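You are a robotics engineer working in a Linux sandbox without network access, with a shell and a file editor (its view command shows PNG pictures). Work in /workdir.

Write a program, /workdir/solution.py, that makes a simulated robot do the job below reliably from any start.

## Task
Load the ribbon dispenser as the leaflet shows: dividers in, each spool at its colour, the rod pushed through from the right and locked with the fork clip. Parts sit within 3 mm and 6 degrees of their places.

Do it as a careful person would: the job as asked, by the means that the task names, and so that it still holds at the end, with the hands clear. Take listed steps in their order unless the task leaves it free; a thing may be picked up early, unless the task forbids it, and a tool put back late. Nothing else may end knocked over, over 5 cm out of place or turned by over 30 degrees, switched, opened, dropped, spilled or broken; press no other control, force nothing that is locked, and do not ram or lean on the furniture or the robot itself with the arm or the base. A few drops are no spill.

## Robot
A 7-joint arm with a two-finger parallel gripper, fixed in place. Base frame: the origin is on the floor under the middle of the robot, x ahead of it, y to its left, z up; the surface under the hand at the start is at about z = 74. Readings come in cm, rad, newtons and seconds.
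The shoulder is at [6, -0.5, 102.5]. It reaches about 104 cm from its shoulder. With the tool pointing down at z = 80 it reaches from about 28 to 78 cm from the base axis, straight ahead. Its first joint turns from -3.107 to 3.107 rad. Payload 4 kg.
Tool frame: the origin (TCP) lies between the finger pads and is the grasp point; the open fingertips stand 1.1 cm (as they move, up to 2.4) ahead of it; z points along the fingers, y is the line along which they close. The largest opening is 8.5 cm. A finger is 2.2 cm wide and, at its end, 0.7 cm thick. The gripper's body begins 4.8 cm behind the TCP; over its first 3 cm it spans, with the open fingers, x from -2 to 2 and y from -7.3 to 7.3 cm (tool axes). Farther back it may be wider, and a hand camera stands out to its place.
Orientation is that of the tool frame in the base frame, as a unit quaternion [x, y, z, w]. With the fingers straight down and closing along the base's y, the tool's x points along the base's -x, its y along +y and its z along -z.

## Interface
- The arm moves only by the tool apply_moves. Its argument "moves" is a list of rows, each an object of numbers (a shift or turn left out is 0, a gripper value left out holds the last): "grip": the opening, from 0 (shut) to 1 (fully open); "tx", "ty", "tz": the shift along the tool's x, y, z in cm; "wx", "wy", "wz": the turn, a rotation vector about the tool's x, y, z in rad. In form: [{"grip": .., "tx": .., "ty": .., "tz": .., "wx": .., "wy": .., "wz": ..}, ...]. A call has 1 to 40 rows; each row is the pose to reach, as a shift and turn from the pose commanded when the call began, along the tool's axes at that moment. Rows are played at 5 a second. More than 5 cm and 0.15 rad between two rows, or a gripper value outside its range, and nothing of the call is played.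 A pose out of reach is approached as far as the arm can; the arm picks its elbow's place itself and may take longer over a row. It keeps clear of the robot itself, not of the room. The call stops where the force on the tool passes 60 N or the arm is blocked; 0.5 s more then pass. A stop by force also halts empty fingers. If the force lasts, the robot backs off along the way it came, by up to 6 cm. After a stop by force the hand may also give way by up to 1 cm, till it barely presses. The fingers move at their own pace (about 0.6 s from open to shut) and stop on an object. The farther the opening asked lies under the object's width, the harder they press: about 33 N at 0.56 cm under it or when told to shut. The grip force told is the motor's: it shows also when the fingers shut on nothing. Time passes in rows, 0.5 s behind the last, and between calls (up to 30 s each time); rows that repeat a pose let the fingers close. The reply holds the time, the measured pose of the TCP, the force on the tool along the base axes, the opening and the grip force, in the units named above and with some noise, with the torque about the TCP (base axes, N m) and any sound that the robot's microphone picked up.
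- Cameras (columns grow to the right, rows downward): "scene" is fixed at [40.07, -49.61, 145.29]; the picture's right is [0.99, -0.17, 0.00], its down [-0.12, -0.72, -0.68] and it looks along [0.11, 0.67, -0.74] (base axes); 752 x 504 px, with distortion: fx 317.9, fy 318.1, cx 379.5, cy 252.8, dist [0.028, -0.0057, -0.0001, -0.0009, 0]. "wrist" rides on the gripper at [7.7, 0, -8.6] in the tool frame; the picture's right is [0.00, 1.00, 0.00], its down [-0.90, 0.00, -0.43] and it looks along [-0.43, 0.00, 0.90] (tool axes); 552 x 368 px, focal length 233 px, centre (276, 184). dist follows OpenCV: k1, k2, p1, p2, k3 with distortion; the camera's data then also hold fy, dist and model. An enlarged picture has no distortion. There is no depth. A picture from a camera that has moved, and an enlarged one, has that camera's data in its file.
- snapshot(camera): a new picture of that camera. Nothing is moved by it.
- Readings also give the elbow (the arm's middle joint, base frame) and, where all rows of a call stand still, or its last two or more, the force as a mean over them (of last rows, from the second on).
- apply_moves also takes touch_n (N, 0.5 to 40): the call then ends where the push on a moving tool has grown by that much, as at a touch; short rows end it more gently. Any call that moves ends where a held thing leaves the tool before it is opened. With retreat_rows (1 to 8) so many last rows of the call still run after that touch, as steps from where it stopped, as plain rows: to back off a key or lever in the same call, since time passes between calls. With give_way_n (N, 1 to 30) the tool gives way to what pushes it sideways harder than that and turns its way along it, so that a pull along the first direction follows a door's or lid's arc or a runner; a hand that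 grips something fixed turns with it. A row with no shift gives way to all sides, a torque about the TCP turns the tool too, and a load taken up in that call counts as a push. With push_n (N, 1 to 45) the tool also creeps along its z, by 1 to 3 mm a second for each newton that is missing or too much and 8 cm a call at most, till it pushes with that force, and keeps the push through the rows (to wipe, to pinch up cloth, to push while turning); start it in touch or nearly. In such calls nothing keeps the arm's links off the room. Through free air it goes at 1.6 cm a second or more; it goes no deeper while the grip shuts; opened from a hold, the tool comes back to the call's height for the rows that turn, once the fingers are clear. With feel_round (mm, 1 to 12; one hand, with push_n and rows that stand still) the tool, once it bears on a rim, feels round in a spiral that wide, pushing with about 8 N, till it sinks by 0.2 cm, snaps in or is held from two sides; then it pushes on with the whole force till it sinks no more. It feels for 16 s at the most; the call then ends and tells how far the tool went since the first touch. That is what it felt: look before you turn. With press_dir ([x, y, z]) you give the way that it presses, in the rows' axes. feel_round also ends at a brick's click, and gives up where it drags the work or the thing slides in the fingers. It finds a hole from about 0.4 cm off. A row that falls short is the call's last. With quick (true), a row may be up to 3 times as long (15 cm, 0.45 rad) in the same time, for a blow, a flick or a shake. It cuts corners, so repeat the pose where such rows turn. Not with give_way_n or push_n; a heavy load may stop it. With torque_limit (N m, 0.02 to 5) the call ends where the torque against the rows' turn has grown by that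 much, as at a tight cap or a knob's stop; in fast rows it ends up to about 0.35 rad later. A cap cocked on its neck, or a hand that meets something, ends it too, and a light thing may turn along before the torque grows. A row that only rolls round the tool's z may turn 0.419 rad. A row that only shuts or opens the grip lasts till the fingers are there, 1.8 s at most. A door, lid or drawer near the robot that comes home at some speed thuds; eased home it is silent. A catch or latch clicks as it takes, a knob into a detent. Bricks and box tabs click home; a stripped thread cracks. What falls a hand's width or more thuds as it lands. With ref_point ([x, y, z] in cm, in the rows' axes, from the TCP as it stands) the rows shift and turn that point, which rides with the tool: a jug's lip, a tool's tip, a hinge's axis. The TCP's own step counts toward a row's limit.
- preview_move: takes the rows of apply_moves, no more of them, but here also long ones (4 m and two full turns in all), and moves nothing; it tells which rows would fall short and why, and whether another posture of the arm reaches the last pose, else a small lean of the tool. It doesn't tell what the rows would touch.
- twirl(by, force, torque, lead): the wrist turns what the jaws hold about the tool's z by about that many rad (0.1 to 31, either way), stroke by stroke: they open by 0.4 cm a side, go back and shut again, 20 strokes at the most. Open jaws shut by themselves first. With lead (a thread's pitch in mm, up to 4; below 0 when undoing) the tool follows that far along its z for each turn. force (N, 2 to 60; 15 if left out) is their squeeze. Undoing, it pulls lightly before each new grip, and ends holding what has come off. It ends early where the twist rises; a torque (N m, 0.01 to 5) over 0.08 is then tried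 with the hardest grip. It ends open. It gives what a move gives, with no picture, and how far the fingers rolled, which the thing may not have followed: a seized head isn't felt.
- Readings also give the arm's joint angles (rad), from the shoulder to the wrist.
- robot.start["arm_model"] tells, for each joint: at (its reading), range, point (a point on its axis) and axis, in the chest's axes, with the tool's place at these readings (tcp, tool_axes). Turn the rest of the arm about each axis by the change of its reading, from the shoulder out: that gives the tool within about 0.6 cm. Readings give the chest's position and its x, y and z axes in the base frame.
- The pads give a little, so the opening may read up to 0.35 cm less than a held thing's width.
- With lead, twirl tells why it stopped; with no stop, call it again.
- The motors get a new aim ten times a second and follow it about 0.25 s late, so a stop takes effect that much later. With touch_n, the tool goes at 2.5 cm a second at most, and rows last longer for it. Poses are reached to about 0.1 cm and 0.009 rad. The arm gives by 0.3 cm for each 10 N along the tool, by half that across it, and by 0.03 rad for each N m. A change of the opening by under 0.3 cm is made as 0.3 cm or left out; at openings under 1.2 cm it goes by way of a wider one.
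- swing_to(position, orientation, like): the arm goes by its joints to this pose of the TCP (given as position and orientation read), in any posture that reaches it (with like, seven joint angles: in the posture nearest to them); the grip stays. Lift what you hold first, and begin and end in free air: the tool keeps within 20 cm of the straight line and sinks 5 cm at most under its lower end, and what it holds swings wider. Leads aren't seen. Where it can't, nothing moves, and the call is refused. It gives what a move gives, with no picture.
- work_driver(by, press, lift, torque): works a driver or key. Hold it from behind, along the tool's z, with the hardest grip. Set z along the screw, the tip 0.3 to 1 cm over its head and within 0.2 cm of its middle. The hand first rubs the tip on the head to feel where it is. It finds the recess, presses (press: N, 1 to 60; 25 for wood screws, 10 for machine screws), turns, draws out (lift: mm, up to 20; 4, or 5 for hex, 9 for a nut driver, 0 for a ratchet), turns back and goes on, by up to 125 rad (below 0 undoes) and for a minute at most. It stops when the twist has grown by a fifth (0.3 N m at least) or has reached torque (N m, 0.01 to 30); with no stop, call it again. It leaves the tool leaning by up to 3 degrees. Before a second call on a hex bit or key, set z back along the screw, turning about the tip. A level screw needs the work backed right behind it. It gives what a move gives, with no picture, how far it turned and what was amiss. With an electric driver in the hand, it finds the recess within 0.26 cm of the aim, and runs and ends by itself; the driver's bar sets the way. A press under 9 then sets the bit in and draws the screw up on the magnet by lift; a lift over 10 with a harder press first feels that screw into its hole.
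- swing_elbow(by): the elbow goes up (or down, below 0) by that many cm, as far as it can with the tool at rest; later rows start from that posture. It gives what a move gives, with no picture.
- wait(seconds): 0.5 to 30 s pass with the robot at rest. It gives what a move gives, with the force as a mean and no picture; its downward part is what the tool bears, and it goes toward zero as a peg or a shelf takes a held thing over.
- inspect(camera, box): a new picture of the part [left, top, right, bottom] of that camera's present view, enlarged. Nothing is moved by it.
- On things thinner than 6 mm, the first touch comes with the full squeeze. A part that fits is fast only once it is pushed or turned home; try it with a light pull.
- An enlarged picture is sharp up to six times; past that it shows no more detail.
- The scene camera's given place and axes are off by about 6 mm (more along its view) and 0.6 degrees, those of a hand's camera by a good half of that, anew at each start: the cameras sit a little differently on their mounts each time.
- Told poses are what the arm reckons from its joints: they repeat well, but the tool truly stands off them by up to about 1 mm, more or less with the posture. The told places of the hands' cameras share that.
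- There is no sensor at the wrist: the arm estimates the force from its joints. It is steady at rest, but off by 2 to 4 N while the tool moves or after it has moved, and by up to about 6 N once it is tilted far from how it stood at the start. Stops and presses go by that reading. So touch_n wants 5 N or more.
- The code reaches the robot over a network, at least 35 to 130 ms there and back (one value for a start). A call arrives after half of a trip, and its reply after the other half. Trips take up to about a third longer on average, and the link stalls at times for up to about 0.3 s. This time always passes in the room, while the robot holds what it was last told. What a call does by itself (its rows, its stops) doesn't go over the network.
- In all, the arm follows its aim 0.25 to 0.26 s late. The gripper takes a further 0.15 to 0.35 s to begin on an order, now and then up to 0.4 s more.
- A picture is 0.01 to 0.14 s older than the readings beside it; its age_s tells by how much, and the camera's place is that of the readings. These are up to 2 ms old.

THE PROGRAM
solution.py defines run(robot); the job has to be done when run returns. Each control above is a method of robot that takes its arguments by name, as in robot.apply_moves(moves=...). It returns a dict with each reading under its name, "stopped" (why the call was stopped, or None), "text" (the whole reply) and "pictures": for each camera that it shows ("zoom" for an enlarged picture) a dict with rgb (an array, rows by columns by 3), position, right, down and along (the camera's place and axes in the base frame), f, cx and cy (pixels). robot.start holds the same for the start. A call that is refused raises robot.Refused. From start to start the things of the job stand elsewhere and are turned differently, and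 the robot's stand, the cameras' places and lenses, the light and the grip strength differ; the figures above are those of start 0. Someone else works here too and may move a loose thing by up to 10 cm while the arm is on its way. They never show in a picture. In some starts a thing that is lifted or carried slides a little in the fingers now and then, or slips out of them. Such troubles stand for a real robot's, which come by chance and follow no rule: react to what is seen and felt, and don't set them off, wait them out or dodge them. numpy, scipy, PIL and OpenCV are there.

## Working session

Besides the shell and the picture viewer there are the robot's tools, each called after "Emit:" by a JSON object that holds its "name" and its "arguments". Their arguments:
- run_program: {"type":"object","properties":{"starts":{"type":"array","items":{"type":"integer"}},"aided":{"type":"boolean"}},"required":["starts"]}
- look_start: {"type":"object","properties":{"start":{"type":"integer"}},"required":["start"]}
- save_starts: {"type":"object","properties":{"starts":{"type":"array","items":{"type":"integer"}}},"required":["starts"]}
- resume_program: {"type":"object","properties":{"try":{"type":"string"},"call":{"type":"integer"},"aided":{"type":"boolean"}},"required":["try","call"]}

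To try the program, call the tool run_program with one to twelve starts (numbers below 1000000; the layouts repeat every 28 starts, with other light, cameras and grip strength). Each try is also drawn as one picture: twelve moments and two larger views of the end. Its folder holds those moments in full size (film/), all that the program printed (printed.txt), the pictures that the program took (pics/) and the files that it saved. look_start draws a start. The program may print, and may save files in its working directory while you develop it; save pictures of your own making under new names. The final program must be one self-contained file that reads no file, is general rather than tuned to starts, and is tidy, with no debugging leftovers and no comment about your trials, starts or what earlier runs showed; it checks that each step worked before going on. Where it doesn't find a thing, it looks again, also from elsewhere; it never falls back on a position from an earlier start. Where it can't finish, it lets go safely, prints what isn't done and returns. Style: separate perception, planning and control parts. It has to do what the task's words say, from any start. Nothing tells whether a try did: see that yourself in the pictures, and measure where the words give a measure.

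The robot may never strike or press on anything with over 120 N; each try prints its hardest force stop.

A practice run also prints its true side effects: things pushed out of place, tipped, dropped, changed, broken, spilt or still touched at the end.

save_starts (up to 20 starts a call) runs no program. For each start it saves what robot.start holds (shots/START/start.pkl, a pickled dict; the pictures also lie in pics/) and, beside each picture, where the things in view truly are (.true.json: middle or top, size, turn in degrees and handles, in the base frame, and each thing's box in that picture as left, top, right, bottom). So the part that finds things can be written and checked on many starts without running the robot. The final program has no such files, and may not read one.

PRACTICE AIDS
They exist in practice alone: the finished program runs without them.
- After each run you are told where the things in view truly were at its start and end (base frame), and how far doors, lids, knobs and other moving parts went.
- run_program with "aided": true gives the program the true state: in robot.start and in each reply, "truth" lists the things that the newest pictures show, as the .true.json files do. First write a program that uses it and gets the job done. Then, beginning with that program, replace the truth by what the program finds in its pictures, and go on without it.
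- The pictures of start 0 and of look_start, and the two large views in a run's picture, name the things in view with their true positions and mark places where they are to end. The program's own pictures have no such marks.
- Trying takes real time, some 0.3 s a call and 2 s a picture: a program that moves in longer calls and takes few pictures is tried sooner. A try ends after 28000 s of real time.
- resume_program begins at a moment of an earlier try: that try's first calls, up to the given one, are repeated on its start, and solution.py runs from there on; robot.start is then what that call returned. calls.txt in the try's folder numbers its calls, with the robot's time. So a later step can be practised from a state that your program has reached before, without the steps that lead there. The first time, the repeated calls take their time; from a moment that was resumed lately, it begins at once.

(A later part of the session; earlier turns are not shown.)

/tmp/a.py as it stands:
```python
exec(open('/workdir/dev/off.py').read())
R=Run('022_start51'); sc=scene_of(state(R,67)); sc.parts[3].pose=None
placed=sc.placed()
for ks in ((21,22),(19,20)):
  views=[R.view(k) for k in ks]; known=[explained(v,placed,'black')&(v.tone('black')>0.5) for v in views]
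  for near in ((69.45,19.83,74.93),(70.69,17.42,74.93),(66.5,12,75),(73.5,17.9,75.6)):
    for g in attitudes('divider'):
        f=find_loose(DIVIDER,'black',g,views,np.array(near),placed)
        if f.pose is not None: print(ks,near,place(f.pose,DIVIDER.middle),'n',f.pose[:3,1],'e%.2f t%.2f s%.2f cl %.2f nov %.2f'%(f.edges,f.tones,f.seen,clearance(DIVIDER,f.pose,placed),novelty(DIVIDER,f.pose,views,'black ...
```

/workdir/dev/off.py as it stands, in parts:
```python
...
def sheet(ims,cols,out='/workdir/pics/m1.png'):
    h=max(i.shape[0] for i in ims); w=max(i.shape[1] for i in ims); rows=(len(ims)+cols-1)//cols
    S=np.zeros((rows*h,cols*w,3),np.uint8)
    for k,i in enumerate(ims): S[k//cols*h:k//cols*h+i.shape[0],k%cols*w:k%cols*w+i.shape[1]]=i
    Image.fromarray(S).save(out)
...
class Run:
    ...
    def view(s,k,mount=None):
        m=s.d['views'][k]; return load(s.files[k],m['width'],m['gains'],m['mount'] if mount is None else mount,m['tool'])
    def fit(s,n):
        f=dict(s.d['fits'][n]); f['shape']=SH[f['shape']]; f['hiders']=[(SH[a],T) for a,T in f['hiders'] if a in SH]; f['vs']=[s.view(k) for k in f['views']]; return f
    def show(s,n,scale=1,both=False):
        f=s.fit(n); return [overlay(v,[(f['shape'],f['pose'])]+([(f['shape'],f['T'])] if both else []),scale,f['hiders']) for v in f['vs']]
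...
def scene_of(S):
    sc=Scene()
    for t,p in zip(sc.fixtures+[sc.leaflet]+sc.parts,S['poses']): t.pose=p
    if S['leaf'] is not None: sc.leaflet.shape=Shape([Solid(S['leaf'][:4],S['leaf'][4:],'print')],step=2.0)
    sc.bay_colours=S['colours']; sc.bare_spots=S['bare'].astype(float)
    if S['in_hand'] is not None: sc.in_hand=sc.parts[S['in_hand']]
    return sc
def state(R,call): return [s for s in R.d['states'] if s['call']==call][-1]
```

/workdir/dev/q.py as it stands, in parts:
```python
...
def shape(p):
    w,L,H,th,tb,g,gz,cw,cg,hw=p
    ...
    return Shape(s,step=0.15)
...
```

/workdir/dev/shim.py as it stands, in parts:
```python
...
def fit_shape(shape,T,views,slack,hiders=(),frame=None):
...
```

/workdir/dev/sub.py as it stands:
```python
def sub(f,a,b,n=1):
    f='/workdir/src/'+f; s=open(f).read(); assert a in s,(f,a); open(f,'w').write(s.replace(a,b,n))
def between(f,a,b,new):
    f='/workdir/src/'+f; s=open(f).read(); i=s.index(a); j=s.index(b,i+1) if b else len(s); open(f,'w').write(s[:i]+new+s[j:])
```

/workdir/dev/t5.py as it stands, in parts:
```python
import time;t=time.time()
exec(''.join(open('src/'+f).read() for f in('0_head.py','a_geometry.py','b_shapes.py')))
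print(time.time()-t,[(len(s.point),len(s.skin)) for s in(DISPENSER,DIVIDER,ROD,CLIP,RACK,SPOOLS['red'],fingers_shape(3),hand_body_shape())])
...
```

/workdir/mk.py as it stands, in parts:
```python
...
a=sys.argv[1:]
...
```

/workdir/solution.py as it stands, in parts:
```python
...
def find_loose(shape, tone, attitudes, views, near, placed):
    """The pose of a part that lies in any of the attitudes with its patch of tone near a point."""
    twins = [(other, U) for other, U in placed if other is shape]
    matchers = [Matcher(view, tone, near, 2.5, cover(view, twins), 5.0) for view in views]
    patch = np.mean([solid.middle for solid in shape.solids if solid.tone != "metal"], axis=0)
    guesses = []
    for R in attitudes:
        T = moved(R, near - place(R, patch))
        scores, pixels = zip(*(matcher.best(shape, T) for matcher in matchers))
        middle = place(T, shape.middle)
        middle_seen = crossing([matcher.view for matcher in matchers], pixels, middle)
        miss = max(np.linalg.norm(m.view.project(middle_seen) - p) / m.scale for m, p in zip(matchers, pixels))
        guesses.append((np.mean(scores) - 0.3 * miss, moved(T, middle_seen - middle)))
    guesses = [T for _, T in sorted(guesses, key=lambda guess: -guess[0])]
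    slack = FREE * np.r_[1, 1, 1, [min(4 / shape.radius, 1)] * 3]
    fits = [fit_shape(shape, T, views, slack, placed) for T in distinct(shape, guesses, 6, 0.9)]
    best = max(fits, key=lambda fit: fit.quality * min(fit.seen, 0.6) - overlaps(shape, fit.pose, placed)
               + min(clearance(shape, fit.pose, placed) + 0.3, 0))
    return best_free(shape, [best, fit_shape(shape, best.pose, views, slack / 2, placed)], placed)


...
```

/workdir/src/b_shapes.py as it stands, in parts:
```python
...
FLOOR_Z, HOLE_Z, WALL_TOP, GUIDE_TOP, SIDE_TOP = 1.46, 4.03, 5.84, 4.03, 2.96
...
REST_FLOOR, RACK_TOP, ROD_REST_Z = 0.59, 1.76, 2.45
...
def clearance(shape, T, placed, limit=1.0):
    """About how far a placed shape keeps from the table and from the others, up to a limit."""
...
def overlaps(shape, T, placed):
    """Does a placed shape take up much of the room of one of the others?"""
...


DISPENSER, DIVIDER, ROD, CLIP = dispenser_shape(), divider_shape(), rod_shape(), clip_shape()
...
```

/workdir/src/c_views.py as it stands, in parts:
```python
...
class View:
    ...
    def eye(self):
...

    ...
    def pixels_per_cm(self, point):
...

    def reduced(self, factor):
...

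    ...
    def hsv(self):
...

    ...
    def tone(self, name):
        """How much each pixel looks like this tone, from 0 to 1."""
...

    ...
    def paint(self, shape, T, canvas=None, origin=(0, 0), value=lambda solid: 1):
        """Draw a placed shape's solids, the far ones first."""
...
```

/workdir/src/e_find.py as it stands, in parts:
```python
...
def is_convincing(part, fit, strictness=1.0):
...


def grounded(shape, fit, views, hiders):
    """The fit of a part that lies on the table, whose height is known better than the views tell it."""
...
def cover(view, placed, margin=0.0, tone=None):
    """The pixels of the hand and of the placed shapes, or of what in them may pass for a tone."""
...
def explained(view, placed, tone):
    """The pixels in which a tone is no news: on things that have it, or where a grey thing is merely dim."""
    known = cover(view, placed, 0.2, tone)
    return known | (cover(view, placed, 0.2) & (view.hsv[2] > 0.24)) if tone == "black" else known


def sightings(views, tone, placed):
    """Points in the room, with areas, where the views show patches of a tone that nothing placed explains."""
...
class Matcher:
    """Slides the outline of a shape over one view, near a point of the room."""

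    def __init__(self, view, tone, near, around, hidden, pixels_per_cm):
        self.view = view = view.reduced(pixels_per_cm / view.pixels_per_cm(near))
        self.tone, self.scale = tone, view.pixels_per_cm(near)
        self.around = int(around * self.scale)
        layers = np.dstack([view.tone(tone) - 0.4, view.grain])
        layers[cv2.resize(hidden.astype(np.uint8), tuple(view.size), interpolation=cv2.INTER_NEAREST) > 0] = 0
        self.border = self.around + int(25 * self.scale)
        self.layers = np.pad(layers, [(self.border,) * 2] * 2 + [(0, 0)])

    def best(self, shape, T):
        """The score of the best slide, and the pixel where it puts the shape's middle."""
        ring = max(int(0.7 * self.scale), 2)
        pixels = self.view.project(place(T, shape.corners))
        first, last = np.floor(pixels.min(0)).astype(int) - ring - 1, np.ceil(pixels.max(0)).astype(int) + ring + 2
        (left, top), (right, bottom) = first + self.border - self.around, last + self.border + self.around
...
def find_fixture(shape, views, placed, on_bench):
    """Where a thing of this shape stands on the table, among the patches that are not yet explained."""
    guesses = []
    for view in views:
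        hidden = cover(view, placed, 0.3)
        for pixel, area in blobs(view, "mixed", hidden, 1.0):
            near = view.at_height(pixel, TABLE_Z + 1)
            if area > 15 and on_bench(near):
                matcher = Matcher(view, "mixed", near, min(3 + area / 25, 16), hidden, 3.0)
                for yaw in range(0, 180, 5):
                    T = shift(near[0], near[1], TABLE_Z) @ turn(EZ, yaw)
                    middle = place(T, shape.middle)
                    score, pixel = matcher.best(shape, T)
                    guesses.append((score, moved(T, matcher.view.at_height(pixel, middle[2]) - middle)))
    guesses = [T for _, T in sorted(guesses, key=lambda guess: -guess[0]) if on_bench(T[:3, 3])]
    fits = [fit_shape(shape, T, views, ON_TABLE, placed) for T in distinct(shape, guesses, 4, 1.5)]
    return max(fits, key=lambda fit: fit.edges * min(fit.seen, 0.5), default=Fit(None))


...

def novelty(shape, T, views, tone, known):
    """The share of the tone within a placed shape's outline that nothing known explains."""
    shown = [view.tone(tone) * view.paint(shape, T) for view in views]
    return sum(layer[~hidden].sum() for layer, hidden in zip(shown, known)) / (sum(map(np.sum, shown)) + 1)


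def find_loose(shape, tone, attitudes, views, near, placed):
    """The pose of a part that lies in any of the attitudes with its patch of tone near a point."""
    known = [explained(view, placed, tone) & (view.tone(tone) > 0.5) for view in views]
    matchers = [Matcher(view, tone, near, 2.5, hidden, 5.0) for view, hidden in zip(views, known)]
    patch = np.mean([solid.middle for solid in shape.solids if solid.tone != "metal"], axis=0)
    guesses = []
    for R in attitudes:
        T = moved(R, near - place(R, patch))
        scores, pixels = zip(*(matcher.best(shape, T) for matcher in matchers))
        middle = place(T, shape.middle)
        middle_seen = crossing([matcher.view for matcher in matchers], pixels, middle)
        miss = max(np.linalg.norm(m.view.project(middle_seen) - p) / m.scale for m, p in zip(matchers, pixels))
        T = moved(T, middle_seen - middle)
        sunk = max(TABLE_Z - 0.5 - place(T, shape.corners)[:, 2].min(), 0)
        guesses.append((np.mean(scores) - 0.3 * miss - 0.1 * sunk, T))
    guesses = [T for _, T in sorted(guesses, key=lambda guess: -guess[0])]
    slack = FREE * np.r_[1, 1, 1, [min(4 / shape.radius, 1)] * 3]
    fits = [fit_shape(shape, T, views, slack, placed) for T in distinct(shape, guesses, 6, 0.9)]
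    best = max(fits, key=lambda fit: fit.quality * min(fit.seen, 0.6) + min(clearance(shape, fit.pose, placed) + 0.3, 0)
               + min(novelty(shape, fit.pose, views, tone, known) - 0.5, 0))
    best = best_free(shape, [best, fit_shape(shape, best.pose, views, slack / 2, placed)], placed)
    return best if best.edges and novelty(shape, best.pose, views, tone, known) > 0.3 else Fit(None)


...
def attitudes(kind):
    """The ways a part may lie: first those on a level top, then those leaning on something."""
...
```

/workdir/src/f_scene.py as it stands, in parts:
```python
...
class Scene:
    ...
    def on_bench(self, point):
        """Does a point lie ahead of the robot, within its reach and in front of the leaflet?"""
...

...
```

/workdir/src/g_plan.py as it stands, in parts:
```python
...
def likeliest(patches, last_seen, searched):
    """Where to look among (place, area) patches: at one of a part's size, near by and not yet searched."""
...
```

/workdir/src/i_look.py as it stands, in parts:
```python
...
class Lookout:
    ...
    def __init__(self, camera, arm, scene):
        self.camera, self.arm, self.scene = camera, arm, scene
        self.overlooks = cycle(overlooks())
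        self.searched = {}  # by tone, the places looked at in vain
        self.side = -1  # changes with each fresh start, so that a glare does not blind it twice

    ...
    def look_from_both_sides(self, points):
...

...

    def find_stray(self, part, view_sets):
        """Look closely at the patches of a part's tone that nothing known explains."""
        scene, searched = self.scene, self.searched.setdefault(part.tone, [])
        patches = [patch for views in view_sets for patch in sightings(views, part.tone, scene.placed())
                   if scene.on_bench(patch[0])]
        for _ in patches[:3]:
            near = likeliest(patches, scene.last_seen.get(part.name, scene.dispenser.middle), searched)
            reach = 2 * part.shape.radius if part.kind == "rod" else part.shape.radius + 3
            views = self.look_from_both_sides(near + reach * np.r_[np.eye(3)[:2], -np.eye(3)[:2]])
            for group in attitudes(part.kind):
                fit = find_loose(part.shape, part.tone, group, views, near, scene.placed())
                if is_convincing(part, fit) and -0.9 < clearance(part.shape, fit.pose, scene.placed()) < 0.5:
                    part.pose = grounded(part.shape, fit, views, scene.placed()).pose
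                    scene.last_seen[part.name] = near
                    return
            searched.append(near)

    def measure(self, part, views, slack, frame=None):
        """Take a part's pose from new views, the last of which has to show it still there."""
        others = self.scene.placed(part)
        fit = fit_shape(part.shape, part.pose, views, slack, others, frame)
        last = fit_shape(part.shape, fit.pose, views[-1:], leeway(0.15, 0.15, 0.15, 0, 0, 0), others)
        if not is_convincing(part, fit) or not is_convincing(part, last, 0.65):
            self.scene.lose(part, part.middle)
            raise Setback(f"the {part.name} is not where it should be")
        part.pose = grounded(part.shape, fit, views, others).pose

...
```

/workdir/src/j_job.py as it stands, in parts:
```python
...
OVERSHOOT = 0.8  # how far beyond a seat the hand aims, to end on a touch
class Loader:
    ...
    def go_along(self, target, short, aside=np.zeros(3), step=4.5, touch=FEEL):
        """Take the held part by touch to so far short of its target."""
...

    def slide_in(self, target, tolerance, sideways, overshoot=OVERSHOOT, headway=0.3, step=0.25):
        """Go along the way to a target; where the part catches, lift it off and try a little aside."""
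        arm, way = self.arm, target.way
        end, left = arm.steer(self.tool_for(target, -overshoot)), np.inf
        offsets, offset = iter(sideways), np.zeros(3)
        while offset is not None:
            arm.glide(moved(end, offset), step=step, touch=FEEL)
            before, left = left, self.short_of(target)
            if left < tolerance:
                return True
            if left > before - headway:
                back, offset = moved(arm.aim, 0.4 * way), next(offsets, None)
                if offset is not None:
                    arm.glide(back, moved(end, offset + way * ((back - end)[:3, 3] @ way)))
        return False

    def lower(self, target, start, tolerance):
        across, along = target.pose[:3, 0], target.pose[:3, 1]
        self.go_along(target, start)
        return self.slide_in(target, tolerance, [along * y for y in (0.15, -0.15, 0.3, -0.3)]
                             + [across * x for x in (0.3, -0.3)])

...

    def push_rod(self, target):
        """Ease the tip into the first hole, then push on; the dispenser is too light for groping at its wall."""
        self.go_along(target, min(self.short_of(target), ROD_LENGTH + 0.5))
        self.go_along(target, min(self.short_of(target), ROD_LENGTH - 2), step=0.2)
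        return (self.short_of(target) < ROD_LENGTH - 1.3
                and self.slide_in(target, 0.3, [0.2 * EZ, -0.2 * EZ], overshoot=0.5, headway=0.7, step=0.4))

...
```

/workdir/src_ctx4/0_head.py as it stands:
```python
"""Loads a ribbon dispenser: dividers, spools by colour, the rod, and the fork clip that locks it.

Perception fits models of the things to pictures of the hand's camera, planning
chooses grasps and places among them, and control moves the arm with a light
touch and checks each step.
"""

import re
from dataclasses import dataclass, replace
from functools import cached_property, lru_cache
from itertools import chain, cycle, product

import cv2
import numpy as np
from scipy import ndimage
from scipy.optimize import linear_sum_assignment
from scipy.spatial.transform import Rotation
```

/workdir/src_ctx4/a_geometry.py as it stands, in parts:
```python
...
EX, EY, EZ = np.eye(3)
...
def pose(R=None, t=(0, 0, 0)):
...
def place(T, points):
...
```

```bash
cd /workdir && python3 - <<'E'
exec(open('dev/sub.py').read())
sub('e_find.py','''    known = [explained(view, placed, tone) & (view.tone(tone) > 0.5) for view in views]
    matchers = [Matcher(view, tone, near, 2.5, hidden, 5.0) for view, hidden in zip(views, known)]
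''','''    known, twins = [explained(view, placed, tone) for view in views], [(s, U) for s, U in placed if s is shape]
    matchers = [Matcher(view, tone, near, 2.5, 5.0, cover(view, twins), old) for view, old in zip(views, known)]
''')
sub('e_find.py','''    """Slides the outline of a shape over one view, near a point of the room."""

    def __init__(self, view, tone, near, around, hidden, pixels_per_cm):
        self.view = view = view.reduced(pixels_per_cm / view.pixels_per_cm(near))
        self.tone, self.scale = tone, view.pixels_per_cm(near)
        self.around = int(around * self.scale)
        layers = np.dstack([view.tone(tone) - 0.4, view.grain])
        layers[cv2.resize(hidden.astype(np.uint8), tuple(view.size), interpolation=cv2.INTER_NEAREST) > 0] = 0
''','''    """Slides a shape over one view, near a point. Nothing counts where hidden, and no tone where known."""

    def __init__(self, view, tone, near, around, pixels_per_cm, hidden, known):
        self.view = view = view.reduced(pixels_per_cm / view.pixels_per_cm(near))
        self.scale = view.pixels_per_cm(near)
        self.around = int(around * self.scale)
        hidden, known = (cv2.resize(mask.astype(np.uint8), tuple(view.size), interpolation=cv2.INTER_NEAREST) > 0
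                         for mask in (hidden, known))
        layers = np.dstack([np.minimum(view.tone(tone) - 0.4, ~known), view.grain])
        layers[hidden] = 0
''')
sub('e_find.py','Matcher(view, "mixed", near, min(3 + area / 25, 16), hidden, 3.0)','Matcher(view, "mixed", near, min(3 + area / 25, 16), 3.0, hidden, hidden)')
sub('e_find.py','fit_shape(shape, best.pose, views, slack / 2, placed)], placed)','fit_shape(shape, best.pose, views, slack, placed)], placed)')
E
(python3 /tmp/a.py > /tmp/o1 2>&1; python3 dev/tloose.py rod 8 >> /tmp/o1 2>&1 ) & (python3 dev/tloose.py divider 20 > /tmp/o2 2>&1; python3 dev/tloose.py spool 20 >> /tmp/o2 2>&1; python3 dev/tloose.py clip 14 >> /tmp/o2 2>&1); wait; cat /tmp/o1 /tmp/o2
```

```text
(21, 22) (69.45, 19.83, 74.93) [70.03 20.42 76.98] n [-0.08  1.   -0.06] e0.56 t0.90 s1.00 cl 0.02 nov 0.42
(21, 22) (70.69, 17.42, 74.93) [70.07 19.19 76.36] n [-0.26 -0.2   0.94] e0.24 t0.54 s1.00 cl 0.13 nov 0.38
(21, 22) (73.5, 17.9, 75.6) [70.08 18.9  75.76] n [-0.16 -0.24  0.96] e0.28 t0.52 s1.00 cl -0.12 nov 0.36
(21, 22) (73.5, 17.9, 75.6) [70.08 18.9  75.76] n [-0.16 -0.24  0.96] e0.28 t0.52 s1.00 cl -0.12 nov 0.36
(19, 20) (69.45, 19.83, 74.93) [70.08 20.23 79.75] n [ 0.14 -0.05  0.99] e0.21 t0.66 s1.00 cl 1.00 nov 0.51
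(19, 20) (69.45, 19.83, 74.93) [70.03 20.41 76.94] n [-0.08  1.   -0.06] e0.68 t0.92 s1.00 cl -0.02 nov 0.76
(19, 20) (70.69, 17.42, 74.93) [68.79 17.9  79.96] n [-0.02  0.17  0.99] e0.27 t0.41 s1.00 cl 1.00 nov 0.53
(19, 20) (70.69, 17.42, 74.93) [69.86 17.69 78.27] n [ 0.93 -0.    0.37] e0.45 t0.92 s1.00 cl 0.13 nov 0.52
(19, 20) (73.5, 17.9, 75.6) [71.33 18.93 77.93] n [ 0.01 -0.1   0.99] e0.17 t0.58 s1.00 cl 1.00 nov 0.57
021_start50 280 gap 0.8 e0.61 t0.87 true e0.62 CONVINCED
rod 7 of 8 2.4s each
018_start33 230 gap 9.0 e0.00 t0.00 true e0.64 
022_start32 165 gap 9.0 e0.00 t0.00 true e0.65 
divider 18 of 20 5.4s each
spool 20 of 20 1.2s each
clip 14 of 14 1.2s each
```

```bash
cd /workdir && cat > /tmp/b.py <<'E'
exec(open('/workdir/dev/off.py').read())
ims=[]
for name,n in (('018_start33',230),('022_start32',165)):
    R=Run(name); f=R.fit(n); known=[explained(v,f['hiders'],'black') for v in f['vs']]
    print(name,novelty(DIVIDER,f['pose'],f['vs'],'black',known),overlaps(DIVIDER,f['pose'],f['hiders']))
    ims+=R.show(n)
sheet(ims,2)
E
python3 /tmp/b.py
```

```text
018_start33 0.1193326 False
022_start32 0.04000379 True
```

View /workdir/pics/m1.png

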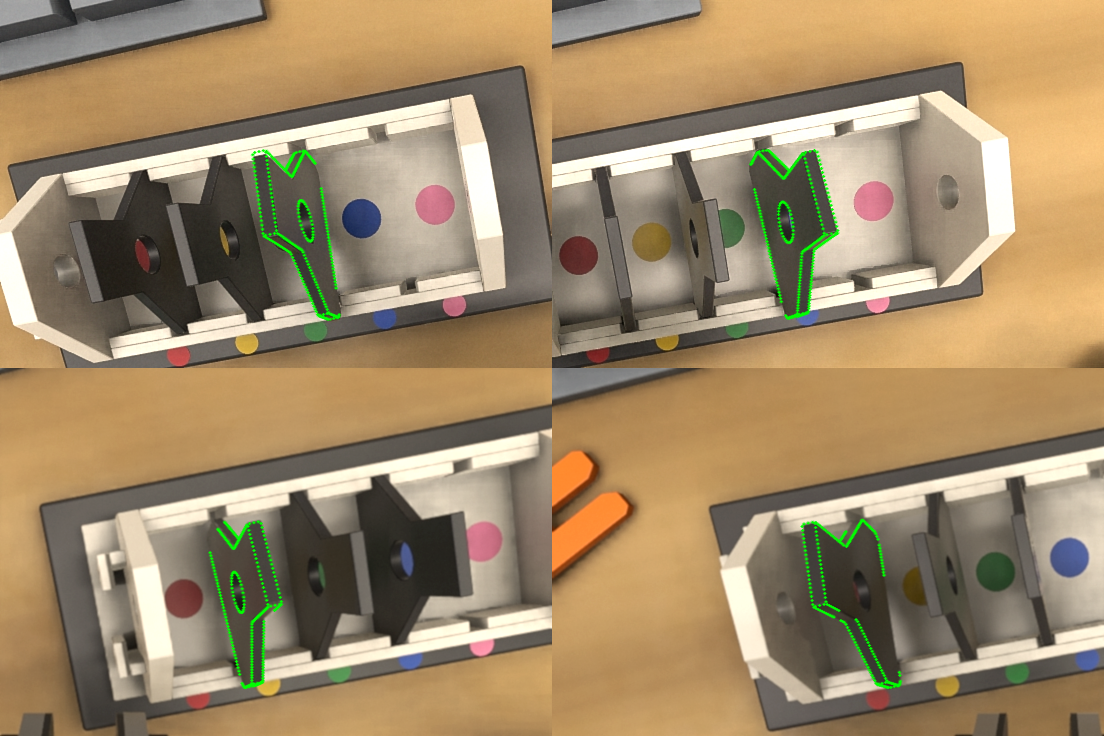

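```bash
cd /workdir && python3 - <<'E'
exec(open('dev/sub.py').read())
sub('e_find.py','''known | (cover(view, placed, 0.2) & (view.hsv[2] > 0.24))''','''known | (cover(view, placed, 0.2, "grey") & (view.hsv[2] > 0.24))''')
sub('e_find.py','''def novelty(shape, T, views, tone, known):
    """The share of the tone within a placed shape's outline that nothing known explains."""
    shown = [view.tone(tone) * view.paint(shape, T) for view in views]
    return sum(layer[~hidden].sum() for layer, hidden in zip(shown, known)) / (sum(map(np.sum, shown)) + 1)
''','''def novelty(shape, T, tone, views, placed):
    """The share of the tone within a placed shape's outline that belongs to none of the others."""
    shown = [view.tone(tone) * view.paint(shape, T) for view in views]
    new = [layer * ~cover(view, placed, 0.1, tone) for view, layer in zip(views, shown)]
    return np.sum(new) / (np.sum(shown) + 1)
''')
sub('e_find.py','''    known, twins = [explained(view, placed, tone) for view in views], [(s, U) for s, U in placed if s is shape]
    matchers = [Matcher(view, tone, near, 2.5, 5.0, cover(view, twins), old) for view, old in zip(views, known)]
''','''    twins = [(other, U) for other, U in placed if other is shape]
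    matchers = [Matcher(view, tone, near, 2.5, 5.0, cover(view, twins), explained(view, placed, tone)) for view in views]
''')
sub('e_find.py','novelty(shape, fit.pose, views, tone, known)','novelty(shape, fit.pose, tone, views, placed)')
sub('e_find.py','novelty(shape, best.pose, views, tone, known)','novelty(shape, best.pose, tone, views, placed)')
between('i_look.py','    def find_stray(','    def measure(','''    def find_stray(self, part, view_sets):
        """Look closely at the patches of a part's tone that nothing known explains."""
        scene, placed, searched = self.scene, self.scene.placed(), self.searched[part.tone]
        patches = [patch for views in view_sets for patch in sightings(views, part.tone, placed)
                   if scene.on_bench(patch[0])]
        reach, best = 2 * part.shape.radius if part.kind == "rod" else part.shape.radius + 3, 0
        for _ in patches[:3]:
            near = likeliest(patches, scene.last_seen.get(part.name, scene.dispenser.middle), searched)
            views = self.look_from_both_sides(near + reach * np.r_[np.eye(3)[:2], -np.eye(3)[:2]])
            for group in attitudes(part.kind):
                fit = find_loose(part.shape, part.tone, group, views, near, placed)
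                if is_convincing(part, fit) and fit.quality > best and -0.9 < clearance(part.shape, fit.pose, placed) < 0.5:
                    part.pose, best = grounded(part.shape, fit, views, placed).pose, fit.quality
                    scene.last_seen[part.name] = near
                    if is_convincing(part, fit, 1.3):
                        return
            searched.append(near)

''')
sub('i_look.py','''        self.searched = {}  # by tone''','''        self.searched = defaultdict(list)  # by tone''')
sub('0_head.py','import re\n','import re\nfrom collections import defaultdict\n')
E
sed -n 26,44p runs/022_start32/log.txt | cut -c1-150; echo; sed -n 40,53p runs/021_start50/log.txt | cut -c1-150; echo; sed -n 76,93p runs/018_start33/log.txt | cut -c1-150
```

```text
pick @27 t50 divider
   fit#71 measure divider [13, 14] d [-0.04 0.02 0.00 | 0.3 0.0 0.1] e0.69 t0.97 s0.87
   fit#72 measure divider [14] d [0.00 -0.01 -0.02 | -0.0 0.0 -0.0] e0.70 t0.95 s0.86
   plan w0.4 o1.7 c0.2 tool [73.44 -20.99 79.9 lean 8 final True cpu 0.0
   fit#73 measure divider [13, 14, 15] d [-0.00 0.00 0.00 | -0.0 0.0 0.0] e0.66 t0.98 s0.88
   fit#74 measure divider [15] d [-0.01 0.01 -0.01 | 0.0 0.0 0.0] e0.59 t0.99 s1.00
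   fit#75 measure_held divider [16] d [-0.05 -0.05 -0.03 | -0.2 0.4 1.0] e0.60 t1.00 s1.00
put @37 t64 divider
   fit#76 measure_held divider [17, 18] d [-0.02 0.00 0.05 | 0.0 -0.2 0.1] e0.68 t0.97 s1.00
   fit#77 measure_fixture dispenser [17, 18] d [-0.02 0.01 -0.02 | -0.0 0.0 0.0] e0.63 t0.71 s0.85
   glide @43 touch off [ 0.05 -0.03  2.21] F [-0.2, -0.8, 0.5] 
   glide @44 touch off [ 0.05 -0.02  2.04] F [-0.1, 0.5, -0.1] 
   glide @45 touch off [-0.   -0.05  1.85] F [-0.1, 0.2, 0.7] 
let_go @45 t74 lean 8 left [-0.05 0.07 1.04 | 0.0 -0.1 -0.1]
   fit#78 measure_fixture dispenser [19] d [0.06 0.01 0.04 | 0.0 -0.0 -0.0] e0.68 t0.78 s0.78
   fit#79 measure divider [19] d [-0.08 0.01 0.70 | -0.3 -1.1 4.5] e0.36 t0.90 s0.99
   fit#80 measure divider [19] d [-0.00 -0.01 0.06 | 0.0 0.0 0.0] e0.36 t0.90 s0.99
SETBACK @49 the divider is not in its seat
take_stock @50 t80 

   glide @50 touch off [0.08 0.02 2.33] F [1.0, 0.2, 1.1] 
   glide @52 touch off [0.07 0.03 2.32] F [-1.1, 0.7, 0.9] 
   glide @54 touch off [0.05 0.03 2.28] F [0.4, 1.7, -0.2] 
   glide @56 touch off [-0.03  0.01  2.22] F [-0.3, 0.2, 0.3] 
put @57 t87 divider
   fit#78 measure_held divider [19, 20] d [-0.03 -0.02 -0.05 | 0.2 -0.1 0.6] e0.59 t0.92 s0.87
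   fit#79 measure_fixture dispenser [19, 20] d [-0.00 0.00 0.01 | -0.0 0.0 -0.0] e0.66 t0.73 s0.88
   glide @63 touch off [-0.04  0.05  0.95] F [0.5, -0.6, 0.5] 
let_go @63 t94 lean 8 left [0.03 0.00 0.12 | -0.1 0.1 0.1]
   fit#80 measure_fixture dispenser [21] d [0.01 0.00 -0.01 | 0.0 0.0 -0.1] e0.75 t0.79 s0.78
   fit#81 measure divider [21] d [-0.09 0.09 0.81 | -0.2 -0.6 4.2] e0.40 t0.91 s0.98
   fit#82 measure divider [21] d [-0.01 -0.00 0.03 | 0.0 -0.0 -0.0] e0.40 t0.90 s0.98
SETBACK @67 the divider is not in its seat
take_stock @68 t99 

let_go @96 t132 lean 1 left [-0.00 0.01 -0.26 | 0.3 -0.1 0.2]
   fit#159 measure_fixture dispenser [42] d [-0.05 -0.04 -0.01 | 0.0 0.0 0.0] e0.75 t0.65 s0.65
   fit#160 measure divider [42] d [-0.07 0.06 0.17 | 0.3 0.2 -0.0] e0.55 t1.00 s0.98
pick @100 t137 divider
   fit#161 measure divider [43, 44] d [-0.01 -0.01 -0.01 | -0.2 -0.2 -0.1] e0.54 t0.96 s0.86
   plan w0.4 o1.7 c0.0 tool [72.81 6.62 79.44  lean 1 final True cpu 0.0
   fit#163 measure divider [43, 44, 45] d [-0.01 -0.08 0.20 | -0.0 0.0 0.3] e0.48 t0.96 s0.88
   fit#165 measure_held divider [46] d [0.15 0.04 -0.03 | 1.2 0.3 -0.3] e0.64 t1.00 s1.00
put @111 t150 divider
   fit#166 measure_held divider [47, 48] d [0.09 0.00 0.03 | -0.3 0.1 0.3] e0.60 t0.87 s1.00
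   fit#167 measure_fixture dispenser [47, 48] d [0.04 0.01 0.02 | 0.0 0.0 -0.0] e0.71 t0.55 s0.76
   glide @117 touch off [ 0.02 -0.01  1.94] F [-0.2, -0.5, 1.9] 
   glide @118 touch off [ 0.03 -0.01  1.92] F [-0.4, -0.2, 0.2] 
let_go @118 t158 lean 1 left [-0.02 0.04 1.08 | 0.2 -0.2 -0.2]
   fit#168 measure_fixture dispenser [49] d [-0.04 -0.06 0.02 | 0.0 0.0 -0.0] e0.73 t0.59 s0.68
   fit#169 measure divider [49] d [-0.02 -0.01 0.63 | 0.9 -6.6 -1.9] e0.35 t0.98 s1.00
SETBACK @122 the divider is not in its seat
take_stock @123 t165 
```

```bash
cd /workdir && cat > dev/touches.py <<'E'
import glob,re,sys,os
kind=sys.argv[1]
for d in sorted(sum([glob.glob('/workdir/runs/'+p+'_*') for p in sys.argv[2:]],[])):
    out=[];cur=None
    for l in open(d+'/log.txt'):
        if l.startswith('put '): cur=[] if kind in l else None
        elif cur is not None:
            m=re.search(r'glide @\d+ (\w+) off \[([^\]]*)\]',l)
            if m: v=[float(x) for x in m.group(2).split()]; cur.append('%.2f'%(v[2] if kind!='rod' else abs(v[1]))+('!' if m.group(1)!='touch' else ''))
            if l.startswith('let_go'): v=re.search(r'left \[([^|]*)',l).group(1).split(); cur.append('L'+v[1 if kind=='rod' else 2])
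            if l.startswith(('pick','take_stock','SETBACK','finish','press','review')):
                out.append(' '.join(cur)+(' X' if l.startswith('SETBACK') else '')); cur=None
    print(os.path.basename(d),' | '.join(out))
E
python3 dev/touches.py divider 018 021 022
```

```text
018_start12 0.66 L-0.14 | 0.74 L0.02 | 0.69 L-0.06 | 0.68 L-0.06
018_start18 0.71 L-0.09 | 0.65 L-0.11 | 0.76 L-0.07 | 0.67 L-0.06
018_start27 0.75 L-0.03 | 0.71 L-0.06 | 0.80 L-0.02 | 0.81 L0.01
018_start33 0.81 L0.01 | 0.57 L-0.26 | 1.94 1.92 L1.08 X | 0.64 L-0.06 | 0.44 L-0.34
021_start30 0.78 L-0.05 | 0.71 L-0.03 | 0.76 L-0.05 | 1.91 0.70 L-0.07
021_start46 0.77 L-0.05 | 0.81 L-0.01 | 0.72 L-0.05 | 0.69 L-0.12
021_start50 0.95 L0.12 X | 2.25 0.79 L-0.01 | 0.79 L0.02 | 0.74 L-0.02 | 2.30 2.30 2.31 1.97 0.81 L-0.01
021_start55 2.04 0.69 L-0.05 | 0.71 L-0.06 | 2.21 2.17 2.31 1.95 1.40 L0.59 | 2.23 2.22 2.32 2.22 2.33 2.03 0.83 L0.03
022_start31 0.73 L-0.03 | 0.72 L-0.05 | 0.75 L-0.02 | 1.13 L0.30
022_start32 2.21 2.04 1.85 L1.04 X | 0.84 L-0.04 | 2.02 0.67 L-0.07 | 0.66 L-0.14
022_start37 0.71 L-0.10 | 1.92 0.69 L-0.09 | 0.69 L-0.07 | 0.65 L-0.07
022_start45 0.75 L-0.04 | 0.67 L-0.10 | 0.87 L0.01 | 0.73 L-0.07
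022_start49 0.88 L0.01 | 0.86 L0.05 | 0.77 L-0.00 | 0.81 L0.03
022_start51  X | 0.79 L-0.03 | 0.71 L-0.04 | 0.76 L-0.03
022_start52 0.77 L0.00 | 0.68 L-0.04 | 0.72 L-0.04 | 0.75 L-0.03
022_start53 0.81 L-0.02 | 0.75 L-0.01 | 0.69 L-0.08 | 0.76 L-0.05
```

```bash
cd /workdir && python3 mk.py && sed -n '/def find_stray/,/def measure(/p' src/i_look.py && sed -n '/^def novelty/,/^def best_free/p' src/e_find.py
```

```text
    def find_stray(self, part, view_sets):
        """Look closely at the patches of a part's tone that nothing known explains."""
        scene, placed, searched = self.scene, self.scene.placed(), self.searched[part.tone]
        patches = [patch for views in view_sets for patch in sightings(views, part.tone, placed)
                   if scene.on_bench(patch[0])]
        reach, best = 2 * part.shape.radius if part.kind == "rod" else part.shape.radius + 3, 0
        for _ in patches[:3]:
            near = likeliest(patches, scene.last_seen.get(part.name, scene.dispenser.middle), searched)
            views = self.look_from_both_sides(near + reach * np.r_[np.eye(3)[:2], -np.eye(3)[:2]])
            for group in attitudes(part.kind):
                fit = find_loose(part.shape, part.tone, group, views, near, placed)
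                if is_convincing(part, fit) and fit.quality > best and -0.9 < clearance(part.shape, fit.pose, placed) < 0.5:
                    part.pose, best = grounded(part.shape, fit, views, placed).pose, fit.quality
                    scene.last_seen[part.name] = near
                    if is_convincing(part, fit, 1.3):
                        return
            searched.append(near)

    def measure(self, part, views, slack, frame=None):
def novelty(shape, T, tone, views, placed):
    """The share of the tone within a placed shape's outline that belongs to none of the others."""
    shown = [view.tone(tone) * view.paint(shape, T) for view in views]
    new = [layer * ~cover(view, placed, 0.1, tone) for view, layer in zip(views, shown)]
    return np.sum(new) / (np.sum(shown) + 1)


def find_loose(shape, tone, attitudes, views, near, placed):
    """The pose of a part that lies in any of the attitudes with its patch of tone near a point."""
    twins = [(other, U) for other, U in placed if other is shape]
    matchers = [Matcher(view, tone, near, 2.5, 5.0, cover(view, twins), explained(view, placed, tone)) for view in views]
    patch = np.mean([solid.middle for solid in shape.solids if solid.tone != "metal"], axis=0)
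    guesses = []
    for R in attitudes:
        T = moved(R, near - place(R, patch))
        scores, pixels = zip(*(matcher.best(shape, T) for matcher in matchers))
        middle = place(T, shape.middle)
        middle_seen = crossing([matcher.view for matcher in matchers], pixels, middle)
        miss = max(np.linalg.norm(m.view.project(middle_seen) - p) / m.scale for m, p in zip(matchers, pixels))
        T = moved(T, middle_seen - middle)
        sunk = max(TABLE_Z - 0.5 - place(T, shape.corners)[:, 2].min(), 0)
        guesses.append((np.mean(scores) - 0.3 * miss - 0.1 * sunk, T))
    guesses = [T for _, T in sorted(guesses, key=lambda guess: -guess[0])]
    slack = FREE * np.r_[1, 1, 1, [min(4 / shape.radius, 1)] * 3]
    fits = [fit_shape(shape, T, views, slack, placed) for T in distinct(shape, guesses, 6, 0.9)]
    best = max(fits, key=lambda fit: fit.quality * min(fit.seen, 0.6) + min(clearance(shape, fit.pose, placed) + 0.3, 0)
               + min(novelty(shape, fit.pose, tone, views, placed) - 0.5, 0))
    best = best_free(shape, [best, fit_shape(shape, best.pose, views, slack, placed)], placed)
    return best if best.edges and novelty(shape, best.pose, tone, views, placed) > 0.3 else Fit(None)


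def best_free(shape, fits, placed):
```

```bash
cd /workdir && cat > /tmp/a.py <<'E'
exec(open('/workdir/dev/off.py').read())
R=Run('022_start51'); sc=scene_of(state(R,67)); sc.parts[3].pose=None
placed=sc.placed()
for ks in ((21,22),(19,20)):
  views=[R.view(k) for k in ks]
  for near in ((69.45,19.83,74.93),(66.5,12,75)):
    for g in attitudes('divider'):
        f=find_loose(DIVIDER,'black',g,views,np.array(near),placed)
        if f.pose is not None: print(ks,near,place(f.pose,DIVIDER.middle),'n',f.pose[:3,1],'e%.2f t%.2f cl %.2f nov %.2f'%(f.edges,f.tones,clearance(DIVIDER,f.pose,placed),novelty(DIVIDER,f.pose,'black',views,placed)))
E
(python3 /tmp/a.py > /tmp/o1 2>&1; python3 dev/tloose.py rod 6 >> /tmp/o1 2>&1;  python3 dev/tloose.py clip 10 >> /tmp/o1 2>&1 ) & (python3 dev/tloose.py divider 20 > /tmp/o2 2>&1; python3 dev/tloose.py spool 10 >> /tmp/o2 2>&1); wait; cat /tmp/o1 /tmp/o2
```

```text
(21, 22) (69.45, 19.83, 74.93) [67.14 20.09 75.29] n [0.13 0.08 0.99] e0.30 t0.75 cl -0.28 nov 0.49
(21, 22) (69.45, 19.83, 74.93) [70.03 20.42 76.97] n [-0.08  1.   -0.06] e0.56 t0.90 cl 0.02 nov 0.51
(19, 20) (69.45, 19.83, 74.93) [69.33 20.06 79.69] n [0.08 0.15 0.99] e0.23 t0.67 cl 0.82 nov 0.82
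(19, 20) (69.45, 19.83, 74.93) [70.03 20.41 76.94] n [-0.08  1.   -0.06] e0.68 t0.92 cl -0.02 nov 0.93
(19, 20) (66.5, 12, 75) [63.45 11.52 76.65] n [-0.01 -0.06  1.  ] e0.11 t0.02 cl -0.39 nov 0.95
021_start50 280 gap 0.8 e0.61 t0.87 true e0.62 CONVINCED
rod 5 of 6 2.7s each
clip 10 of 10 2.1s each
022_start32 165 gap 2.9 e0.17 t0.62 true e0.65 
divider 19 of 20 5.8s each
spool 10 of 10 1.3s each
```

```bash
cd /workdir && python3 - <<'E'
exec(open('dev/sub.py').read())
between('j_job.py','    def slide_in(','        """Go along the way to a target;','''    def slide_in(self, target, tolerance, sideways, step, overshoot=OVERSHOOT, headway=0.3):
''')
between('j_job.py','    def lower(self','    def push_rod(','''    def lower(self, target, start, tolerance, step):
        across, along = target.pose[:3, 0], target.pose[:3, 1]
        self.go_along(target, start)
        return self.slide_in(target, tolerance, [along * y for y in (0.15, -0.15, 0.3, -0.3)]
                             + [across * x for x in (0.3, -0.3)], step)

    def lower_divider(self, target):
        """A divider, seen edge on, may have slid in the fingers unnoticed; so in its rest any stop will do."""
        depth = SIDE_TOP - FLOOR_Z if target.is_final else RACK_TOP - REST_FLOOR
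        return self.lower(target, depth + 0.9, depth - 0.4, 0.12) or not target.is_final

    def lower_spool(self, target):
        return self.lower(target, target.standoff - 0.9, 0.8, 0.25)

''')
sub('j_job.py','[0.2 * EZ, -0.2 * EZ], overshoot=0.5, headway=0.7, step=0.4)','[0.2 * EZ, -0.2 * EZ], 0.4, overshoot=0.5, headway=0.7)')
E
python3 mk.py
```

```text
(no output)
```

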